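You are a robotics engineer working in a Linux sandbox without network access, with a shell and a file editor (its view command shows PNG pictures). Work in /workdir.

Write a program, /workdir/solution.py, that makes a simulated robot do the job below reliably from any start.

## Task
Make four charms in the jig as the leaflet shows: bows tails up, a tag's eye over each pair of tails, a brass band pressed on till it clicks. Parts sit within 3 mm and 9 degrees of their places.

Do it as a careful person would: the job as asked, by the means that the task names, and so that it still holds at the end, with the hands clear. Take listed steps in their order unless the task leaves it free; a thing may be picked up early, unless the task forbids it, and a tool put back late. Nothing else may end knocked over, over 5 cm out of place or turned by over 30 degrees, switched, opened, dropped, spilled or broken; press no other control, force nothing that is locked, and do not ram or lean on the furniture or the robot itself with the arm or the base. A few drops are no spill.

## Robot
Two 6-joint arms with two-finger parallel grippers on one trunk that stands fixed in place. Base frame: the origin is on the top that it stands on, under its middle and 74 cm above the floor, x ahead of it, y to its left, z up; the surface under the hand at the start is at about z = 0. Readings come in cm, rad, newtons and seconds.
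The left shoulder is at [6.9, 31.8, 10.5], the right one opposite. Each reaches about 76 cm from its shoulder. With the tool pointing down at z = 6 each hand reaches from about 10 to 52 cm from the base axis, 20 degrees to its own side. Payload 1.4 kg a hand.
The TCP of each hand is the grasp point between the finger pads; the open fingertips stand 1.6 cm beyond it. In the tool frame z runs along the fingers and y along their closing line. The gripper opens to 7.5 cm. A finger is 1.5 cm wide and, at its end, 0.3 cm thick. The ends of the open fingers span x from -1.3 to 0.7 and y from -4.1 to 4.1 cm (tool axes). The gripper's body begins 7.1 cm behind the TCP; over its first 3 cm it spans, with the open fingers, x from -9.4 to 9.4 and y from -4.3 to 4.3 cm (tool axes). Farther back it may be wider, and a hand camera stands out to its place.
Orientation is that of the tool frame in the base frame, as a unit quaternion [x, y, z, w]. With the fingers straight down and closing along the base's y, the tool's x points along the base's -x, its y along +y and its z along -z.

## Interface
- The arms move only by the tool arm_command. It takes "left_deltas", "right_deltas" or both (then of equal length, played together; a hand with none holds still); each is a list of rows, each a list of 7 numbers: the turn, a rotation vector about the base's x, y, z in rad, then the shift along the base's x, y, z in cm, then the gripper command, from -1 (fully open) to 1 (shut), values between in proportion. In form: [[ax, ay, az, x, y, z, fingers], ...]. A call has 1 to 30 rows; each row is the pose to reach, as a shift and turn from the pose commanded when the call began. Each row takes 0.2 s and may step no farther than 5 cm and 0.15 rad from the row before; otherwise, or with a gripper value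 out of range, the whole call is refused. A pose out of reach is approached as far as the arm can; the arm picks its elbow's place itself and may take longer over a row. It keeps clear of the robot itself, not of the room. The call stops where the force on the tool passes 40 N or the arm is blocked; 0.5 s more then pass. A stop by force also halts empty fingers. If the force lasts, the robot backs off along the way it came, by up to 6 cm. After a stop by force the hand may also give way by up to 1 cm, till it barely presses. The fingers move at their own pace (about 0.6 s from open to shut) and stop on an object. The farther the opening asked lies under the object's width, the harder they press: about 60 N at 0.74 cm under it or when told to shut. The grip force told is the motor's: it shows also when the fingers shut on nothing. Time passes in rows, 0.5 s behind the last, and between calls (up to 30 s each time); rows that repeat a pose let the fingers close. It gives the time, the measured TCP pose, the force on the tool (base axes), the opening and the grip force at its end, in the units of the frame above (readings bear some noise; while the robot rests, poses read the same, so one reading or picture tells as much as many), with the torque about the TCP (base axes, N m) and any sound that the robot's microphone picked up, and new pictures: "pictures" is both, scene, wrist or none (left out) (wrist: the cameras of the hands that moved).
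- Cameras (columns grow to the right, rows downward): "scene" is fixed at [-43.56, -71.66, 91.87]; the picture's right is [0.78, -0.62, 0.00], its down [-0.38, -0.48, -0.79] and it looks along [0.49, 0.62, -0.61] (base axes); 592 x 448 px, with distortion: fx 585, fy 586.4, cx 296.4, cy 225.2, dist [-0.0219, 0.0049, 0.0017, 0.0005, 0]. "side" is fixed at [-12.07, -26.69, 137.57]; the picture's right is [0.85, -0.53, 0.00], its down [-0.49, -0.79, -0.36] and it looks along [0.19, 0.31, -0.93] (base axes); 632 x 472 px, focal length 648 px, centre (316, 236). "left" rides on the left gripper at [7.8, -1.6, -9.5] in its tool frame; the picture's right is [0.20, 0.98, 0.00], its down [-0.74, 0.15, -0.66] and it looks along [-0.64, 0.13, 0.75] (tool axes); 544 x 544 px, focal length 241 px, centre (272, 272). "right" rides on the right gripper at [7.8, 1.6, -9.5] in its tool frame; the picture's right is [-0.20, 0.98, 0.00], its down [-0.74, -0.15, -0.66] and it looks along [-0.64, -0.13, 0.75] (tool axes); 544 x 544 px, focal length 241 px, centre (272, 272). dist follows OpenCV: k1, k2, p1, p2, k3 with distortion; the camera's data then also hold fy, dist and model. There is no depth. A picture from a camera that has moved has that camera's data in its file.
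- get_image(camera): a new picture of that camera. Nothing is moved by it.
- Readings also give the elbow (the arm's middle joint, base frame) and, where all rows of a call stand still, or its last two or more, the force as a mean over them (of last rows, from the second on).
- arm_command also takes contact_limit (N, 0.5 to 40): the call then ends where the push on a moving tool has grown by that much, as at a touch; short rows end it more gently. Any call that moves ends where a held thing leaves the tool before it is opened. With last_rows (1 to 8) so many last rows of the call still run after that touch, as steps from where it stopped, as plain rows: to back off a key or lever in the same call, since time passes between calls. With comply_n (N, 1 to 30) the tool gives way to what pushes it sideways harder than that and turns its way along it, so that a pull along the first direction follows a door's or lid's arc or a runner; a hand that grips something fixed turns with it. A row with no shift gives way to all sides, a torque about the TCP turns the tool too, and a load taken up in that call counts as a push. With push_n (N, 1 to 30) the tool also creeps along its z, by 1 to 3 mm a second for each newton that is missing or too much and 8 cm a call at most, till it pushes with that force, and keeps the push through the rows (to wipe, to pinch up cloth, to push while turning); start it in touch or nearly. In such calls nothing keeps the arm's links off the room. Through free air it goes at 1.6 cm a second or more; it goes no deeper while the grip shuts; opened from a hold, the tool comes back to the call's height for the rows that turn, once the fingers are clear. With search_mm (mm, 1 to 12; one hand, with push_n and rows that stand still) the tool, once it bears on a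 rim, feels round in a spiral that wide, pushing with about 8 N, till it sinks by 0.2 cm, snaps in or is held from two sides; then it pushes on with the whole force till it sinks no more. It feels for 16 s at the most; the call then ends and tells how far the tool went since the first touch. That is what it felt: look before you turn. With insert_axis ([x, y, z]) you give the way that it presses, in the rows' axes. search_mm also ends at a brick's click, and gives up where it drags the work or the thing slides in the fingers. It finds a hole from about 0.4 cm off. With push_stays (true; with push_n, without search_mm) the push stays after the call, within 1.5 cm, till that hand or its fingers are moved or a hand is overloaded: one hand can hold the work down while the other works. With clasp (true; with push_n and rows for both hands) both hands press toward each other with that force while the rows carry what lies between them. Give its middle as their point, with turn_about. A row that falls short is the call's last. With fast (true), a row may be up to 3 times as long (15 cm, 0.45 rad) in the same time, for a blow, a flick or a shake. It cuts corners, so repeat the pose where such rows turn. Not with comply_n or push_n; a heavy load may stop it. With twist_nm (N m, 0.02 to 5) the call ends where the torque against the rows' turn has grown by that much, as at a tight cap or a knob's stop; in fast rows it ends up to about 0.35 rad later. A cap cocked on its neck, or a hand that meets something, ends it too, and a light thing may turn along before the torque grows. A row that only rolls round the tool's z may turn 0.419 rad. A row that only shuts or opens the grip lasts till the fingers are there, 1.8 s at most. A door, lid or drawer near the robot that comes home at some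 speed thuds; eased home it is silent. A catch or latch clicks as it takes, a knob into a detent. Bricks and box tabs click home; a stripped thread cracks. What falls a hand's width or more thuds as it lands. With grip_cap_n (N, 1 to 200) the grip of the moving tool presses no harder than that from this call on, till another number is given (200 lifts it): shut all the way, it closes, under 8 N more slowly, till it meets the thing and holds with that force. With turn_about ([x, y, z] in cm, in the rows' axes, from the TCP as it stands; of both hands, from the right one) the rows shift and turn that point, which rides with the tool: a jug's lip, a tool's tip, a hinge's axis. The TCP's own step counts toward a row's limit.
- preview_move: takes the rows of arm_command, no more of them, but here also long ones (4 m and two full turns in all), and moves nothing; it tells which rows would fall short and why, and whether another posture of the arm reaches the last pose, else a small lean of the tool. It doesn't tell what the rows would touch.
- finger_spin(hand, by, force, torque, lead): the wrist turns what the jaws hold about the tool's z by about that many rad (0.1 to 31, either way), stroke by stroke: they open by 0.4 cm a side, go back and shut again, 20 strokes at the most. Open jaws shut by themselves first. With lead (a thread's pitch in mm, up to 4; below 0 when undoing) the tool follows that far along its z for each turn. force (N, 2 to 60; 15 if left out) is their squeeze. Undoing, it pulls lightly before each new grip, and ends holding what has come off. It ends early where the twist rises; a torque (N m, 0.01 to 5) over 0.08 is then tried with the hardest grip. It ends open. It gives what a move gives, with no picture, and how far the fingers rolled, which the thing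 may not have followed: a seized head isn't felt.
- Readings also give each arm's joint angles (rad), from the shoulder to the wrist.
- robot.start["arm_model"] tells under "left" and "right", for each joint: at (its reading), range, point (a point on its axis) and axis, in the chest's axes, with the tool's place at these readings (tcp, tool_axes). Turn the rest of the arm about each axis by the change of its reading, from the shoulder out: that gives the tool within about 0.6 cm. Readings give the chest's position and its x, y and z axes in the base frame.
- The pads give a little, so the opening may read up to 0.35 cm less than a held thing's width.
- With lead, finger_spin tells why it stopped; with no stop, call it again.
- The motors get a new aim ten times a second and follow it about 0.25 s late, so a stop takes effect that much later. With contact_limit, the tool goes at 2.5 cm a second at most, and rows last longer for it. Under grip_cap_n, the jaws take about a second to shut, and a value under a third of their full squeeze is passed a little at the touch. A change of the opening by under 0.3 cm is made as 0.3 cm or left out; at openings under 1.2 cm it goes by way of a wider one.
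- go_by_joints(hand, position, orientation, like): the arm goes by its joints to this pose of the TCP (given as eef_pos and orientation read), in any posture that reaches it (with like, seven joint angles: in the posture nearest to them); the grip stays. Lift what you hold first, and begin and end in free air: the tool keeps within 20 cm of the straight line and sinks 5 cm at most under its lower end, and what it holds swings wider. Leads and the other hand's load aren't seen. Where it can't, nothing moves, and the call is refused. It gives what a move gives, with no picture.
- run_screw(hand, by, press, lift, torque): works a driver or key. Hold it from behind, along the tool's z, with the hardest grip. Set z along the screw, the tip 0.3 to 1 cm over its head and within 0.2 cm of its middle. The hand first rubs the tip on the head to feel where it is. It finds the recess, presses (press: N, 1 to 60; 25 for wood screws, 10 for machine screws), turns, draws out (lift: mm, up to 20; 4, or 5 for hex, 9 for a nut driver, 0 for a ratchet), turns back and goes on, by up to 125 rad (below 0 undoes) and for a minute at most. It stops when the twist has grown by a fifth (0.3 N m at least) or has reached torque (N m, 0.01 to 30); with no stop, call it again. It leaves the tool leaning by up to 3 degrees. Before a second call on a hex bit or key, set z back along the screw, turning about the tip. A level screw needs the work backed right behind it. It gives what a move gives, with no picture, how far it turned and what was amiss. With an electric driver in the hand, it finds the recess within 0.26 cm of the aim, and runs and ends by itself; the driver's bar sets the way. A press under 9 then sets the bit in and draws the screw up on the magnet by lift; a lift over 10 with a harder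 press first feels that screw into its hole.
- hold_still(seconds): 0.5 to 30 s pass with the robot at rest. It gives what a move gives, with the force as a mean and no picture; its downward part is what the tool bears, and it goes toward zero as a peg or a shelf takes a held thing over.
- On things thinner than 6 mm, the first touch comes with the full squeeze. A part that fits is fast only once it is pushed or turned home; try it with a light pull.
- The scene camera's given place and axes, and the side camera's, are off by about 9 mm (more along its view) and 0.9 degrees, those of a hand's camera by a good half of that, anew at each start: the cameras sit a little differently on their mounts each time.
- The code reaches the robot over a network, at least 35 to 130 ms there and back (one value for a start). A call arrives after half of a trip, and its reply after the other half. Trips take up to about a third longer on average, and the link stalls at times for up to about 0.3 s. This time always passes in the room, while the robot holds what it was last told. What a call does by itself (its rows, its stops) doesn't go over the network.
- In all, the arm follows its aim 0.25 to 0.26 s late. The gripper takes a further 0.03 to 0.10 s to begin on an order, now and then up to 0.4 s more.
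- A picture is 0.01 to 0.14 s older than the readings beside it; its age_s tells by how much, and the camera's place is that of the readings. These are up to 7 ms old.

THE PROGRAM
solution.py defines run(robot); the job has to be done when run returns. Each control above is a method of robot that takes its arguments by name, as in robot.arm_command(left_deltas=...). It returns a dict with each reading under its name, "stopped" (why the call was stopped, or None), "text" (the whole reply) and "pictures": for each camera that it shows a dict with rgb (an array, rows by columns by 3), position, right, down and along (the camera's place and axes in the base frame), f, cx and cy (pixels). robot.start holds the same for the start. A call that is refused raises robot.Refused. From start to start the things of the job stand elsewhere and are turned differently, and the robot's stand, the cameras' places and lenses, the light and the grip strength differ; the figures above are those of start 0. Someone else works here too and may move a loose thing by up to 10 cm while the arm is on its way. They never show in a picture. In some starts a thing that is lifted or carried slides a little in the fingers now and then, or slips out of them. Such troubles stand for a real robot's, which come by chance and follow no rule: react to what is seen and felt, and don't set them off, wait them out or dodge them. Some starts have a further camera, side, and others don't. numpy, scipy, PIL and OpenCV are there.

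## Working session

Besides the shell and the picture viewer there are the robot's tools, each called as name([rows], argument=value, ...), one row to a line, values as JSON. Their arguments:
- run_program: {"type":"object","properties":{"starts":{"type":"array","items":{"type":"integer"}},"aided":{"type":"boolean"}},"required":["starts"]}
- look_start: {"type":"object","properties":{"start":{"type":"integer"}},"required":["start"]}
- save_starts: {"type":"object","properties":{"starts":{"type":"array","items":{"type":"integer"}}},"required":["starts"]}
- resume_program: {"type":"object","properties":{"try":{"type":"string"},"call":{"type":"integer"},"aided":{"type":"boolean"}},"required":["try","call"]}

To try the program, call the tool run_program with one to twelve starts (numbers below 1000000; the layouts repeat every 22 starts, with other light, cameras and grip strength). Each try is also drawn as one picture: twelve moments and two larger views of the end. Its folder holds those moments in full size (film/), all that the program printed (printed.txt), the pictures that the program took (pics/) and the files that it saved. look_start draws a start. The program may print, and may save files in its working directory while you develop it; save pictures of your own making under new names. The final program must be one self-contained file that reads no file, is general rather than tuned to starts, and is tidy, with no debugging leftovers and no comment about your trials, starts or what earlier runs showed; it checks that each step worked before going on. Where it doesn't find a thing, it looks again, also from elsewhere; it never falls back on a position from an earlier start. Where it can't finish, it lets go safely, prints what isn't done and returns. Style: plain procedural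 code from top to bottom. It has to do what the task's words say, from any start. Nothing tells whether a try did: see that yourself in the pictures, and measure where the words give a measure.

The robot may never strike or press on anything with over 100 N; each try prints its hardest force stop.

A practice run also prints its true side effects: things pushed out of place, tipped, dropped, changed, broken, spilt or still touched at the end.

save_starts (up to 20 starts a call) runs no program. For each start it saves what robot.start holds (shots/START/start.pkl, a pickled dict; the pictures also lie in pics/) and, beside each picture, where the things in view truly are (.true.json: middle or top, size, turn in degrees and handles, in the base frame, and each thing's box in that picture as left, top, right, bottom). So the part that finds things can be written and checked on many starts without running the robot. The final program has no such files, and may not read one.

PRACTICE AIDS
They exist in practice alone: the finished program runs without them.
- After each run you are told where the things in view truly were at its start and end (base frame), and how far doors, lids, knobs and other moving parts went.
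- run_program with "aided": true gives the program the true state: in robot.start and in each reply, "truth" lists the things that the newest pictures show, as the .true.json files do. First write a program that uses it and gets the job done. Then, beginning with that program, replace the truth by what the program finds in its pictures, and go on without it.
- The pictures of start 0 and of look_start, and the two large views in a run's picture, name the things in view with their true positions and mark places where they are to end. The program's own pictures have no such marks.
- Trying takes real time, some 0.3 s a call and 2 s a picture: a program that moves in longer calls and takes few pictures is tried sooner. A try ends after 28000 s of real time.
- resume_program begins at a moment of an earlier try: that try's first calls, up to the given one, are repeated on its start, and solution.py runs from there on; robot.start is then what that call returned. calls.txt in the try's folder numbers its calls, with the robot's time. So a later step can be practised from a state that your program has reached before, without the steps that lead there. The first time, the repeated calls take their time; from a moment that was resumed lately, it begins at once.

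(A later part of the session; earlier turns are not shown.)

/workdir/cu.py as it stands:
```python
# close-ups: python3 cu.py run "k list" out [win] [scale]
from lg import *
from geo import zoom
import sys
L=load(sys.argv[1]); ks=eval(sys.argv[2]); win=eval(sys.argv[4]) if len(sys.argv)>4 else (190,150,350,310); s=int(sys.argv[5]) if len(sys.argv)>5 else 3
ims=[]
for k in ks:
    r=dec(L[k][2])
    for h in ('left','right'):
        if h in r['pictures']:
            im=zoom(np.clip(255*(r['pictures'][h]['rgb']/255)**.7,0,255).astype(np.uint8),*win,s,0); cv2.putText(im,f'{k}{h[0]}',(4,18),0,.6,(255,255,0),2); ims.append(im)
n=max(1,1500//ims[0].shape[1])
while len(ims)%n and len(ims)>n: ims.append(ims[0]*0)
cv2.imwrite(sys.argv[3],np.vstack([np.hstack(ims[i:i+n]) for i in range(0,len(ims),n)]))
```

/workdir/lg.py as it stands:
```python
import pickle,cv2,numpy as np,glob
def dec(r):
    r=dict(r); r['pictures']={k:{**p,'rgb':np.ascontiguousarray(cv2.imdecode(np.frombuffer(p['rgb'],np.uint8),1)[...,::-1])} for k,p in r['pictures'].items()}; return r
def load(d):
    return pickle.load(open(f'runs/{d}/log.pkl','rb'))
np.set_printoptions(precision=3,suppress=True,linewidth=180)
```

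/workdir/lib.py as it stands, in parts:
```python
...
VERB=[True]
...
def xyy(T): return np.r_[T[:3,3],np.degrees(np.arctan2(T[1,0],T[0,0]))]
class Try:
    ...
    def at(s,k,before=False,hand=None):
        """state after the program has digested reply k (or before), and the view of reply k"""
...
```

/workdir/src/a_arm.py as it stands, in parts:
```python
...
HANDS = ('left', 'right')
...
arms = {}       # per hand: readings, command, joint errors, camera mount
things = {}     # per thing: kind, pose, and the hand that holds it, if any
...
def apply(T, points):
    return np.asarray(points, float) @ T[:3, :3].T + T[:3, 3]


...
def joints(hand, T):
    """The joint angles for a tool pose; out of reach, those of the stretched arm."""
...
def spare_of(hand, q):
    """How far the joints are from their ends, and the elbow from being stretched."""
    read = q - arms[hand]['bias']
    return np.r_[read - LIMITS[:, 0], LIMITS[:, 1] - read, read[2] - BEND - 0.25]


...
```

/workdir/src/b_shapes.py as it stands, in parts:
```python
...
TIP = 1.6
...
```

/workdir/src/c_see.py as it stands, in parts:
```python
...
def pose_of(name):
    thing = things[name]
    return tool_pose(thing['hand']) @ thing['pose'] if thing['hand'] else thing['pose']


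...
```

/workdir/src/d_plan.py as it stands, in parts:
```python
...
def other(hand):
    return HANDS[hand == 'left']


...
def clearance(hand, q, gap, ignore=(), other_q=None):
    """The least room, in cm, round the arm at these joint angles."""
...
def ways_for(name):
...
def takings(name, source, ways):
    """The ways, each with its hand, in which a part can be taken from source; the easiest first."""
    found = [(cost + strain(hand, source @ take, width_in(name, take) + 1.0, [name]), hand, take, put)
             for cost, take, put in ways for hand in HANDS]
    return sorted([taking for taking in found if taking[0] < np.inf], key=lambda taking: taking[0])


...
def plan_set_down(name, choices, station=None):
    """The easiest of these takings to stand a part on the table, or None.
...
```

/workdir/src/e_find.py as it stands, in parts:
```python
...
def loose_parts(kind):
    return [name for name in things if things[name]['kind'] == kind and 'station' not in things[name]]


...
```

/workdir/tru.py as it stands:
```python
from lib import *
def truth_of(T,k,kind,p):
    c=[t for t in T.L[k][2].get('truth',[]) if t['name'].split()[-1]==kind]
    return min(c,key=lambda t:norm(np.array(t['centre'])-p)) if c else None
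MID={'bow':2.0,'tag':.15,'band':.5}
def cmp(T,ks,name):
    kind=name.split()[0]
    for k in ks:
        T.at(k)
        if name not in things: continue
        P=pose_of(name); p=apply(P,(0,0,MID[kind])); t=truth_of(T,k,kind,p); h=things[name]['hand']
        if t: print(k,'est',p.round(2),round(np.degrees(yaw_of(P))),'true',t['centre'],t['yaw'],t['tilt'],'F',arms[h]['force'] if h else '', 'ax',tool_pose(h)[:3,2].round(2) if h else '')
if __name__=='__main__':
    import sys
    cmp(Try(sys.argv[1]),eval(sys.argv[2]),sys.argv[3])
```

```bash
cd /workdir && for k in bow tag band; do echo $k $(grep -h "result $k" runs/01[89]_start*/trace.txt | awk '{print $5}' | sort | uniq -c); done; for s in 0 1 2 3 5; do echo "== $s"; grep -E " (plan|stray|closed|eye|TROUBLE|LYING|RELAY|result)" runs/021_start$s/trace.txt | awk '$1>25' | cut -c1-130 | head -22; done
```

```text
bow 1 False 91 True
tag 92 True
band 9 False 83 True
== 0
40 stray bow 5 [23.005 38.013  1.207] (267, 0, 90) 0.58 1.8598076211353316
40 stray tag 5 [23.005 38.013  1.207] (354, 0, 28) 0.55 2.9295946240328608
40 plan bow 1 0 left 1.1759034724333333 [-0.  0. -1.] [26.568 24.443  0.785]
46 closed bow 1 0.23 [ 0.002 -0.    -0.001  0.06   0.023 -0.007]
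99 TROUBLE bow 0 the bow does not go in
126 stray bow 4 [22.394 37.716  1.951] (264, 0, 90) 0.66 1.8598076211353316
126 stray tag 4 [22.394 37.716  1.951] (6, 0, 42) 0.5 3.4177547700366975
126 stray bow 6 [32.363 25.03   1.112] (-3, 0, 0) 0.78 1.0966666666666676
126 stray tag 6 [32.363 25.03   1.112] (78, 0, 0) 0.37 0.15000000000000005
126 stray bow 1 [60.183 60.054  0.585] (258, 129, 0) 0.21 1.7656306166076674
126 plan bow 2 0 left 1.2517408626339317 [ 0.  0. -1.] [26.523 24.44   0.772]
131 closed bow 2 0.22 [-0.005  0.    -0.004  0.064  0.135 -0.147]
143 result bow 2 True [ 0.    -0.    -0.    -0.013 -0.049 -0.002]
143 plan tag 7 0 left 2.3883481811775704 [ 0.174  0.    -0.985] [24.641 24.375  2.565]
148 closed tag 7 1.67 [ 0.003  0.003 -0.002  0.007  0.049  0.046]
153 TROUBLE tag 0 the arm was stopped
171 stray tag 5 [23.073 37.614  1.072] (351, 0, 14) 0.6 2.362445192720552
171 stray bow 5 [23.073 37.614  1.072] (261, 0, 90) 0.63 1.8598076211353316
171 stray tag 5 [32.741 24.954  0.6  ] (84, 0, 0) 0.43 0.15000000000000005
171 stray bow 5 [32.741 24.954  0.6  ] (-3, 0, 0) 0.78 1.0966666666666676
171 stray tag 4 [20.977  1.137  1.329] (30, -25, 0) 0.7 1.295171690535092
171 stray bow 4 [20.977  1.137  1.329] (120, 0, 0) 0.48 1.8966666666666678
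== 1
42 stray bow 4 [26.197 30.208  1.092] (6, 0, 0) 0.61 1.8966666666666678
42 stray tag 4 [26.197 30.208  1.092] (72, 25, 42) 0.47 1.8645895042720322
42 plan bow 17 0 left 1.199006961020986 [-0. -0. -1.] [26.6   24.72   0.759]
48 closed bow 17 0.25 [ 0.002  0.001 -0.    -0.02  -0.007 -0.01 ]
114 TROUBLE bow 0 the bow does not go in
141 stray bow 6 [32.212 22.996  0.073] (231, 0, 90) 0.71 0.2598076211353316
141 stray tag 6 [32.212 22.996  0.073] (138, 0, 0) 0.51 0.15000000000000005
141 stray bow 1 [59.818 60.235  0.655] (141, 0, 0) 0.31 1.0966666666666676
141 plan bow 3 0 left 1.2143391879791945 [ 0. -0. -1.] [26.492 24.782  0.751]
146 closed bow 3 0.22 [-0.005 -0.003 -0.     0.077 -0.002 -0.275]
157 result bow 3 True [-0.     0.    -0.    -0.033 -0.03   0.   ]
157 plan tag 5 0 left 2.41044907570286 [ 0.174  0.    -0.985] [24.568 24.807  2.55 ]
165 closed tag 5 1.69 [ 0.001  0.004 -0.005 -0.052 -0.015 -0.008]
170 TROUBLE tag 0 the arm was stopped
188 stray tag 5 [32.751 22.937 -0.56 ] (144, 0, 0) 0.52 0.15000000000000005
188 stray bow 5 [32.751 22.937 -0.56 ] (231, 0, 90) 0.77 0.25980762113533157
188 stray tag 6 [24.458 -1.19   0.646] (9, 0, 0) 0.88 0.15000000000000005
188 stray bow 6 [24.458 -1.19   0.646] (276, 0, 90) 0.48 0.8000000000000002
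188 plan tag 6 0 left 3.593211943939272 [-0.    -0.174 -0.985] [24.58  24.867  2.55 ]
193 closed tag 6 5.04 [ 0.005  0.004  0.001  0.122  0.03  -0.236]
209 result tag 6 True [ 0.003  0.    -0.027  0.122  0.012 -0.014]
== 2
26 plan bow 2 0 left 0.2845469864002911 [ 0.  0. -1.] [22.534 34.695  0.791]
32 closed bow 2 0.21 [ 0.002  0.001  0.001  0.106  0.    -0.037]
37 TROUBLE bow 0 the arm was stopped
56 stray bow 6 [32.625 48.307  1.972] (12, 0, 90) 0.69 1.8598076211353316
56 stray tag 6 [32.625 48.307  1.972] (93, 0, 14) 0.65 2.362445192720552
56 plan bow 1 0 left 1.1371159149120216 [ 0.  0. -1.] [22.512 34.709  0.79 ]
61 closed bow 1 0.21 [-0.005  0.003 -0.007  0.073  0.171 -0.122]
73 result bow 1 True [ 0.    -0.    -0.    -0.022 -0.059  0.   ]
73 plan tag 7 0 left 2.590757664453019 [-0. -0. -1.] [20.639 34.717  2.595]
80 closed tag 7 5.04 [ 0.007  0.003  0.002  0.113 -0.09   0.113]
85 TROUBLE tag 0 the arm was stopped
104 stray tag 6 [32.58  48.239  2.032] (90, 0, 14) 0.65 2.3624451927205525
104 stray bow 6 [32.58  48.239  2.032] (15, 0, 90) 0.71 1.8598076211353316
104 plan tag 5 0 left 3.1663142724264612 [-0.174  0.    -0.985] [20.612 34.727  2.595]
110 closed tag 5 1.71 [-0.004 -0.002  0.002  0.103 -0.064 -0.142]
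125 result tag 5 True [ 0.     0.002 -0.007  0.009  0.015 -0.014]
== 3
34 stray bow 5 [24.617 -1.377  0.906] (30, 0, 90) 0.61 1.0598076211353318
34 stray tag 5 [24.617 -1.377  0.906] (309, -25, 14) 0.55 2.647849489307183
34 plan bow 3 0 left 0.6012756902635225 [ 0.  0. -1.] [26.947 -4.86   0.801]
39 closed bow 3 0.2 [ 0.003 -0.003 -0.002 -0.05   0.041 -0.42 ]
53 result bow 3 True [ 0.003  0.001  0.     0.074 -0.044  0.005]
53 plan tag 6 0 right 2.1918548402477978 [ 0.174  0.    -0.985] [25.162 -5.074  2.561]
61 closed tag 6 1.69 [-0.007  0.004 -0.002  0.064  0.106  0.007]
66 TROUBLE tag 0 the arm was stopped
79 stray tag 5 [ 35.21  -16.716   0.143] (3, 0, 0) 0.86 0.15000000000000005
79 stray bow 5 [ 35.21  -16.716   0.143] (105, 0, 90) 0.48 0.2598076211353316
79 stray tag 5 [24.617 -1.136  0.892] (330, -25, 28) 0.5 3.017185826947018
79 stray bow 5 [24.617 -1.136  0.892] (27, 0, 90) 0.57 1.0598076211353318
79 plan tag 18 0 right 4.351810492233614 [ 0.5    0.    -0.866] [25.201 -5.023  2.56 ]
81 eye 0.5723939 0.43013096
81 plan tag 18 None right 3.385017760617702 [-0.342  0.    -0.94 ] [35.  -5.   0.7]
82 eye 0.33298224 0.5947575
91 closed tag 18 1.66 [-0.008 -0.009  0.004 -0.181  0.263  0.087]
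93 RELAY tag 18
99 plan tag 18 0 left 1.6718536382321376 [ 0.174  0.    -0.985] [25.234 -5.011  2.552]
101 eye 0.38951302 0.5903007
109 closed tag 18 1.68 [ 0.004  0.001  0.002  0.035 -0.093  0.029]
123 result tag 18 True [-0.     0.005 -0.005  0.075 -0.056 -0.014]
== 5
43 stray bow 5 [30.959 21.561  0.202] (339, 0, 90) 0.78 0.2598076211353316
43 stray tag 5 [30.959 21.561  0.202] (66, 0, 0) 0.53 0.15000000000000005
43 plan bow 1 0 left 1.125723440503028 [ 0. -0. -1.] [26.646 14.865  0.798]
48 closed bow 1 0.23 [-0.001 -0.002 -0.001  0.103 -0.036 -0.254]
63 result bow 1 True [-0.    -0.     0.     0.003  0.049 -0.003]
63 plan tag 6 0 right 2.0927010754021564 [ 0.342  0.    -0.94 ] [24.735 14.903  2.594]
69 closed tag 6 1.67 [-0.002  0.002 -0.    -0.019  0.026 -0.118]
74 TROUBLE tag 0 the arm was stopped
92 stray tag 5 [31.064 21.486  0.002] (69, 0, 0) 0.54 0.15000000000000005
92 stray bow 5 [31.064 21.486  0.002] (339, 0, 90) 0.76 0.2598076211353316
92 stray tag 6 [32.826  7.809  0.335] (90, 0, 0) 0.8 0.15000000000000005
92 stray bow 6 [32.826  7.809  0.335] (330, 129, 0) 0.48 1.7656306166076674
92 plan tag 18 0 left 4.247984761157319 [-0. -0. -1.] [24.713 14.905  2.594]
93 eye 0.21907693 0.6866209
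101 closed tag 18 5.05 [ 0.004 -0.003 -0.003 -0.094 -0.098  0.078]
117 result tag 18 True [ 0.002  0.001 -0.007  0.077  0.07  -0.026]
```

```bash
cd /workdir && python3 tru.py 021_start0 "[45,46,47,48,50,51,55,58]" "bow 1" | cut -c1-140;  python3 tru.py 021_start0 "[174,175,176,177,178,179,180,181,182,183,184,186,189,197,205,210,214,215,216,217,218,219]" "tag 18" | cut -c1-140; python3 tru.py 021_start1 "[43,44,45,46,47,48,49,50,52,55,58,64,75,93,103,113,116,118,119,120,121]" "bow 17" | cut -c1-140; python3 cu.py 021_start1 "[44,46,47,48,50,52,58,113]" v/b.png "(190,150,350,310)" 2;  python3 cu.py 021_start0 "[46,51,58,176,179,183,214,219]" v/a.png "(190,150,350,310)" 2; python3 -c "
import cv2,numpy as np
cv2.imwrite('v/a.png',np.vstack([cv2.imread('v/a.png'),cv2.imread('v/b.png')]))"
```

```text
45 est [15.32 40.94  2.81] 39 true [15.5, 41.3, 2.8] -50.0 0 F  ax 
46 est [15.34 40.95  2.81] 39 true [15.5, 41.3, 2.8] -51.0 1 F [-0.6  1.4  3.6] ax [-0. -0. -1.]
47 est [15.35 40.84  5.  ] 39 true [15.4, 41.2, 5.0] -51.0 1 F [-0.6  0.7 -1.1] ax [-0. -0. -1.]
48 est [15.23 40.62  8.81] 39 true [15.2, 41.0, 8.8] -51.0 1 F [-0.1 -0.8 -2.8] ax [-0.  0. -1.]
50 est [26.6  24.47  9.13] -180 true [26.9, 24.8, 9.2] 90.0 2 F [ 0.   2.4 -0.3] ax [ 0.01 -0.   -1.  ]
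51 est [26.61 24.52  5.45] -172 true [26.9, 24.8, 5.0] 89.0 2 F [ 2.4 -1.9  1.9] ax [-0.  0. -1.]
55 est [26.54 24.46  3.99] 180 true [26.9, 24.7, 3.5] 84.0 2 F [-3.5  0.1 -1.4] ax [-0.   -0.01 -1.  ]
58 est [26.58 24.55  3.27] 180 true [26.9, 24.9, 2.8] 85.0 2 F [ 1.5 -0.4  6.9] ax [ 0.    0.01 -1.  ]
174 est [21.03  1.1   0.66] 27 true [21.5, 1.6, 1.0] 27.0 0 F  ax 
175 est [21.04  1.07  0.6 ] 27 true [21.5, 1.6, 1.0] 27.0 0 F  ax 
176 est [21.03  1.06  0.58] 27 true [21.5, 1.6, 1.0] 27.0 0 F  ax 
177 est [21.03  1.07  0.58] 27 true [21.5, 1.6, 1.0] 27.0 0 F  ax 
178 est [21.02  1.08  0.58] 27 true [21.5, 1.6, 1.0] 27.0 0 F  ax 
179 est [21.02  1.08  0.58] 27 true [21.5, 1.6, 1.0] 27.0 0 F  ax 
180 est [21.27  1.21  0.59] 26 true [21.8, 1.7, 1.0] 26.0 1 F [0.1 0.1 4.5] ax [ 0.09 -0.18 -0.98]
181 est [21.27  1.4   2.58] 26 true [21.7, 1.9, 2.9] 26.0 1 F [-1.1  1.1 -3. ] ax [ 0.09 -0.18 -0.98]
182 est [20.86  2.22  8.8 ] 27 true [21.2, 2.7, 9.1] 26.0 1 F [-0.4  0.5 -1.4] ax [ 0.09 -0.19 -0.98]
183 est [24.85 22.33  8.6 ] 0 true [25.1, 22.6, 9.1] -1.0 41 F [-3.5  1.6 -0.1] ax [ 0.02  0.48 -0.88]
184 est [24.77 24.38  5.98] 0 true [25.0, 24.6, 6.5] 0.0 42 F [ 0.4 -1.5  0.4] ax [ 0.    0.5  -0.87]
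186 est [24.75 24.42  4.55] 0 true [25.0, 24.7, 5.0] -1.0 42 F [ 0.2  1.3 -0.7] ax [ 0.    0.5  -0.87]
189 est [24.8  24.64  4.12] -1 true [25.1, 24.9, 4.6] -2.0 43 F [-1.2 -2.8  8.3] ax [ 0.02  0.52 -0.85]
197 est [24.89 24.64  4.09] -1 true [25.1, 24.9, 4.6] -2.0 43 F [-0.7 -3.9  6.7] ax [ 0.02  0.52 -0.86]
205 est [24.81 24.51  3.23] -1 true [25.0, 24.7, 3.8] -2.0 55 F [-1.5 -2.2  5.7] ax [ 0.01  0.5  -0.86]
210 est [24.67 24.27  5.22] -1 true [24.9, 24.5, 5.8] -1.0 55 F [-0.2 -0.1 -0.9] ax [ 0.    0.5  -0.87]
214 est [24.91 24.46  3.49] -1 true [25.1, 24.7, 4.2] -2.0 55 F [-0.6 -2.3  2.5] ax [ 0.02  0.51 -0.86]
215 est [24.61 24.44  2.94] -1 true [24.9, 24.7, 3.6] -2.0 56 F [-1.9 -0.2  5.9] ax [ 0.    0.51 -0.86]
216 est [24.73 24.41  2.7 ] 0 true [24.8, 24.5, 3.4] -9.0 63 F  ax 
217 est [24.73 24.41  2.7 ] 0 true [24.8, 24.5, 3.4] -9.0 63 F  ax 
218 est [24.73 24.41  2.7 ] 0 true [24.8, 24.5, 3.4] -9.0 63 F  ax 
219 est [24.73 24.41  2.7 ] 0 true [24.8, 24.5, 3.4] -9.0 63 F  ax 
43 est [25.89 30.6   2.77] 7 true [26.4, 30.4, 2.5] -88.0 16 F  ax 
44 est [25.89 30.61  2.76] 7 true [26.4, 30.4, 2.5] -88.0 16 F  ax 
45 est [26.05 30.76  3.13] 8 true [26.4, 30.4, 2.5] -88.0 16 F  ax 
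46 est [26.05 30.77  3.14] 8 true [26.4, 30.4, 2.5] -88.0 16 F  ax 
47 est [26.05 30.78  3.15] 8 true [26.4, 30.4, 2.5] -88.0 16 F  ax 
48 est [26.06 30.78  3.15] 8 true [26.4, 30.5, 2.5] -88.0 17 F [0.1 0.6 1.1] ax [-0.11 -0.32 -0.94]
49 est [25.93 30.81  5.16] 8 true [26.3, 30.5, 4.5] -88.0 17 F [-0.7 -1.6 -3. ] ax [-0.11 -0.32 -0.94]
50 est [26.35 31.74  8.91] 8 true [26.6, 31.4, 8.2] -88.0 17 F [-1.3 -1.5 -1.5] ax [-0.11 -0.32 -0.94]
52 est [26.55 24.7   4.95] 172 true [26.9, 25.0, 4.1] 84.0 2 F [ 1.3 -0.2  1.8] ax [-0. -0. -1.]
55 est [26.55 24.73  3.92] 180 true [26.9, 25.0, 3.2] 92.0 3 F [-1.9 -0.6 -0.9] ax [-0.   -0.01 -1.  ]
58 est [26.54 24.55  3.51] 179 true [26.9, 24.9, 2.8] 91.0 0 F [-0.8  0.5 11.1] ax [ 0.   -0.02 -1.  ]
64 est [26.54 24.54  3.5 ] 179 true [26.9, 24.9, 2.8] 88.0 0 F [-0.4  1.7 10.8] ax [ 0.   -0.01 -1.  ]
75 est [26.59 24.6   3.52] 179 true [26.9, 25.0, 2.8] 88.0 0 F [ 0.6 -0.5 13.2] ax [ 0.01 -0.02 -1.  ]
93 est [26.53 24.47  3.65] 174 true [26.9, 24.9, 3.0] 92.0 5 F [-0.8 -0.6  7. ] ax [ 0.   -0.02 -1.  ]
103 est [26.42 24.51  3.71] 179 true [26.9, 25.0, 3.0] 92.0 6 F [0.6 0.4 9.1] ax [-0.   -0.01 -1.  ]
113 est [26.28 24.42  3.88] 179 true [26.9, 25.1, 3.3] 89.0 17 F [-3.5  0.9 11.2] ax [-0.   -0.02 -1.  ]
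116 est [26.27 24.74  8.8 ] 179 true [26.9, 25.6, 8.1] 89.0 18 F [-1.3  1.  -2.8] ax [-0.01  0.   -1.  ]
118 est [32.58 25.14  3.46] 35 true [33.0, 24.6, 2.7] -55.0 18 F [ 2.7 -1.8  1.5] ax [ 0.  0. -1.]
119 est [33.09 24.89  3.07] 35 true [33.5, 24.4, 2.3] -47.0 13 F [-0.9  0.3  8.2] ax [ 0.03  0.   -1.  ]
120 est [33.33 24.84  2.95] 35 true [33.7, 24.4, 2.2] -42.0 10 F [ 0.5 -2.7 13.4] ax [ 0.04 -0.   -1.  ]
121 est [32.5 25.   2. ] 35 true [33.1, 23.5, 1.9] -40.0 25 F  ax 
```

View /workdir/v/a.png

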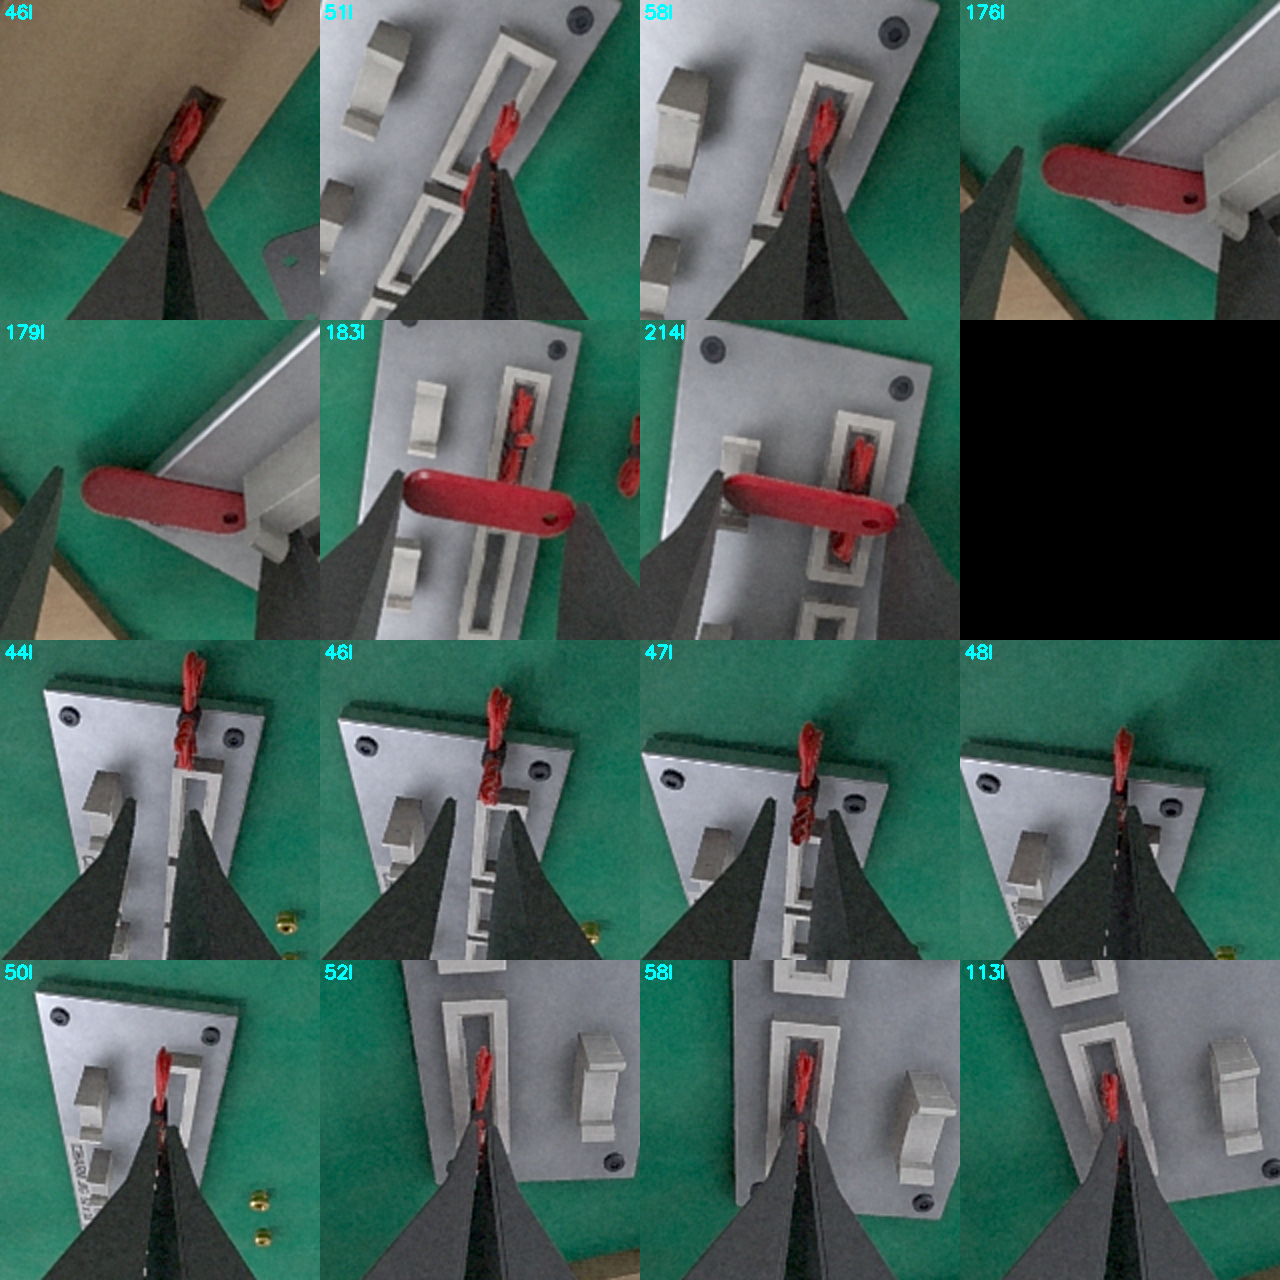

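```bash
cd /workdir && grep "result tag" runs/021_start0/trace.txt; cat > g26.py <<'E'
import sys,time
from tru import *
VERB[0]=False
for d,k,kind in (('021_start0',40,'bow'),('021_start1',141,'bow'),('021_start2',56,'bow'),('021_start3',34,'bow'),('021_start5',43,'bow'),('021_start1',188,'tag')):
    T=Try(d); T.at(k)
    for n in loose_parts(kind):
        if 'home' in things[n]: continue
        W=ways_for(n); tk=takings(n,pose_of(n),W)
        print(d,n,xyy(pose_of(n)).round(1),things[n]['lying'],round(things[n]['doubt'],1),'ways',len(W),'takings',len(tk))
        if kind=='bow':
          for c,take,put in W[::3]:
            P=pose_of(n)@take; o=[]
            for h in HANDS:
                q=joints(h,P); o.append((round(spare_of(h,q).min(),2),round(clearance(h,q,1.4,[n],arms[other(h)]['parking']),2)))
            print('   ',P[:3,2].round(2),'tipz',apply(P,(0,0,TIP))[2].round(2),o)
        if tk:
            t0=time.time(); p=plan_set_down(n,tk,0); print('   relay',p and p['cost'],round(time.time()-t0,1))
E
python3 g26.py 2>&1 | cut -c1-160 | sed 's/np.float64//g'
```

```text
218 result tag 18 False [ 0.     0.     0.    -0.     0.001  0.   ]
021_start0 bow 17 [ 22.6  39.    1.9 -93. ] True -4.5 ways 12 takings 0
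    [ 0.03  0.6  -0.8 ] tipz 1.86 [((0.51), (-0.33)), ((-0.92), (-0.33))]
    [ 0.03  0.54 -0.84] tipz 1.86 [((0.5), (-0.35)), ((-0.91), (-0.35))]
    [ 0.03  0.6  -0.8 ] tipz 1.86 [((0.53), (-0.01)), ((-0.26), (-0.45))]
    [ 0.03  0.54 -0.84] tipz 1.86 [((0.54), (0.03)), ((-0.26), (-0.42))]
021_start1 bow 17 [  33.    23.8    0.3 -129. ] True -1.7 ways 12 takings 0
    [ 0.38  0.47 -0.8 ] tipz 0.26 [((0.74), (-1.12)), ((-0.85), (-1.12))]
    [ 0.34  0.42 -0.84] tipz 0.26 [((0.74), (-0.41)), ((-0.84), (-0.41))]
    [ 0.38  0.47 -0.8 ] tipz 0.26 [((0.5), (-0.64)), ((0.71), (-0.82))]
    [ 0.34  0.42 -0.84] tipz 0.26 [((0.56), (0.02)), ((0.56), (0.02))]
021_start2 bow 17 [31.7 48.2  1.9 12. ] True -5.4 ways 12 takings 0
    [-0.59 -0.13 -0.8 ] tipz 1.86 [((-0.48), (-3.69)), ((-0.3), (-2.93))]
    [-0.53 -0.11 -0.84] tipz 1.86 [((-0.34), (-3.35)), ((-0.26), (-3.36))]
    [-0.59 -0.13 -0.8 ] tipz 1.86 [((-0.87), (-0.59)), ((-0.34), (-4.98))]
    [-0.53 -0.11 -0.84] tipz 1.86 [((-0.85), (-0.67)), ((-0.29), (-5.12))]
021_start3 bow 17 [23.4 -1.7  1.1 30. ] True -4.8 ways 12 takings 0
    [-0.52 -0.3  -0.8 ] tipz 1.06 [((0.29), (-1.26)), ((-0.57), (-0.14))]
    [-0.47 -0.27 -0.84] tipz 1.06 [((0.32), (-0.02)), ((-0.4), (-0.01))]
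    [-0.52 -0.3  -0.8 ] tipz 1.06 [((0.16), (-0.02)), ((-0.85), (-0.02))]
    [-0.47 -0.27 -0.84] tipz 1.06 [((0.22), (0.02)), ((-0.82), (0.02))]
021_start5 bow 17 [ 29.7  22.2   0.3 -21. ] True -6.1 ways 12 takings 0
    [-0.56  0.22 -0.8 ] tipz 0.26 [((-0.11), (-5.36)), ((-0.26), (-1.84))]
    [-0.51  0.2  -0.84] tipz 0.26 [((-0.04), (-5.24)), ((-0.26), (-1.52))]
    [-0.56  0.22 -0.8 ] tipz 0.26 [((-1.11), (-2.81)), ((-0.26), (-1.97))]
    [-0.51  0.2  -0.84] tipz 0.26 [((-1.1), (-2.0)), ((-0.26), (-1.92))]
021_start1 tag 18 [25.  -0.4  0.   9. ] False -7.0 ways 36 takings 0
```

```bash
cd /workdir; ls; wc -l src/*.py; cat mk.py; cat dev.py
```

```text
ba1.py
ba3.py
cu.py
dev.py
ef.py
ev.py
evt.py
exp_head.py
exp_plan.py
g1.py
g10.py
g11.py
g12.py
g13.py
g14.py
g15.py
g16.py
g17.py
g18.py
g19.py
g2.py
g20.py
g21.py
g22.py
g23.py
g24.py
g25.py
g26.py
g3.py
g4.py
g5.py
g6.py
g7.py
g8.py
g9.py
geo.py
jf.py
jl.py
kin2.py
km.py
lay.py
lg.py
lib.py
mk.py
montage.py
old
pics
pr.py
replay.py
runs
shots
sl.py
solution.py
src
start0
t1.py
t10.py
t11.py
t12.py
t13.py
t2.py
t3.py
t4.py
t5.py
t6.py
t7.py
t8.py
t9.py
tru.py
tx.py
v
x1.py
x2.py
x3.py
x_drop.py
x_prev.py
  186 src/a_arm.py
  144 src/b_shapes.py
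  342 src/c_see.py
  277 src/d_plan.py
  309 src/e_find.py
  400 src/f_job.py
 1658 total
# builds solution.py: python3 mk.py [extra.py] [try call]   (try call: embeds that moment's state for resume_program)
import sys,glob,pickle,base64
a=sys.argv[1:]; extra=open(a.pop(0)).read() if a and a[0].endswith('.py') else ''
s=''.join(open(f).read() for f in sorted(glob.glob('src/*.py')))
s+='''

_tf = open('trace.txt', 'w')
np.set_printoptions(precision=3, suppress=True, linewidth=200)
def trace(*a):
    print(world.get('n'), *a, file=_tf, flush=True)
    if a[0].isupper(): print(world.get('n'), *a)
'''+extra
if a:
    st=pickle.load(open(f'runs/{a[0]}/states.pkl','rb'))[int(a[1])]
    s+=f'''
def begin(robot):
    import pickle, base64
    t, a, w = pickle.loads(base64.b64decode({base64.b64encode(st)!r}))
    things.update(t); arms.update(a); world.update(w, robot=robot); take_readings(robot.start)
def survey(): pass
'''
s+=open('dev.py').read()
compile(s,'solution.py','exec'); open('solution.py','w').write(s)


# ---- development recorder
import pickle as _pickle, time as _time, traceback as _tb, copy as _copy
_run = run
def _snap():
    return _pickle.dumps((things, arms, {k: v for k, v in world.items() if k not in ('robot', 'reply', 'view', 'views')}))
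class _Rec:
    def __init__(s, robot):
        s._r = robot; s.start = robot.start; s.Refused = robot.Refused; s.log = []; s.states = []; s._put('start', {}, robot.start)
    def _put(s, name, kw, r):
        d = dict(r)
        d['pictures'] = {k: {a: (cv2.imencode('.png', b[..., ::-1], [cv2.IMWRITE_PNG_COMPRESSION, 1])[1].tobytes() if a == 'rgb' else b) for a, b in p.items()} for k, p in (r.get('pictures') or {}).items()}
        s.log.append((name, kw, d))
    def __getattr__(s, name):
        f = getattr(s._r, name)
        def g(**kw):
            state = _snap(); r = f(**kw); s.states.append(state); s._put(name, kw, r); world['n'] = len(s.log) - 1; return r
        return g
def run(robot):
    rec = _Rec(robot); t0 = _time.time()
    try: _run(rec)
    except Exception: print(_tb.format_exc())
    try: rec.arm_command(left_deltas=[[0,0,0,0,0,0,arms['left']['grip']]], pictures='both')
    except Exception: pass
    rec.states.append(_snap())
    print('calls', len(rec.log), 'real', round(_time.time() - t0), 'cpu', round(_time.process_time()))
    _pickle.dump(rec.log, open('log.pkl', 'wb')); _pickle.dump(rec.states, open('states.pkl', 'wb'))
```

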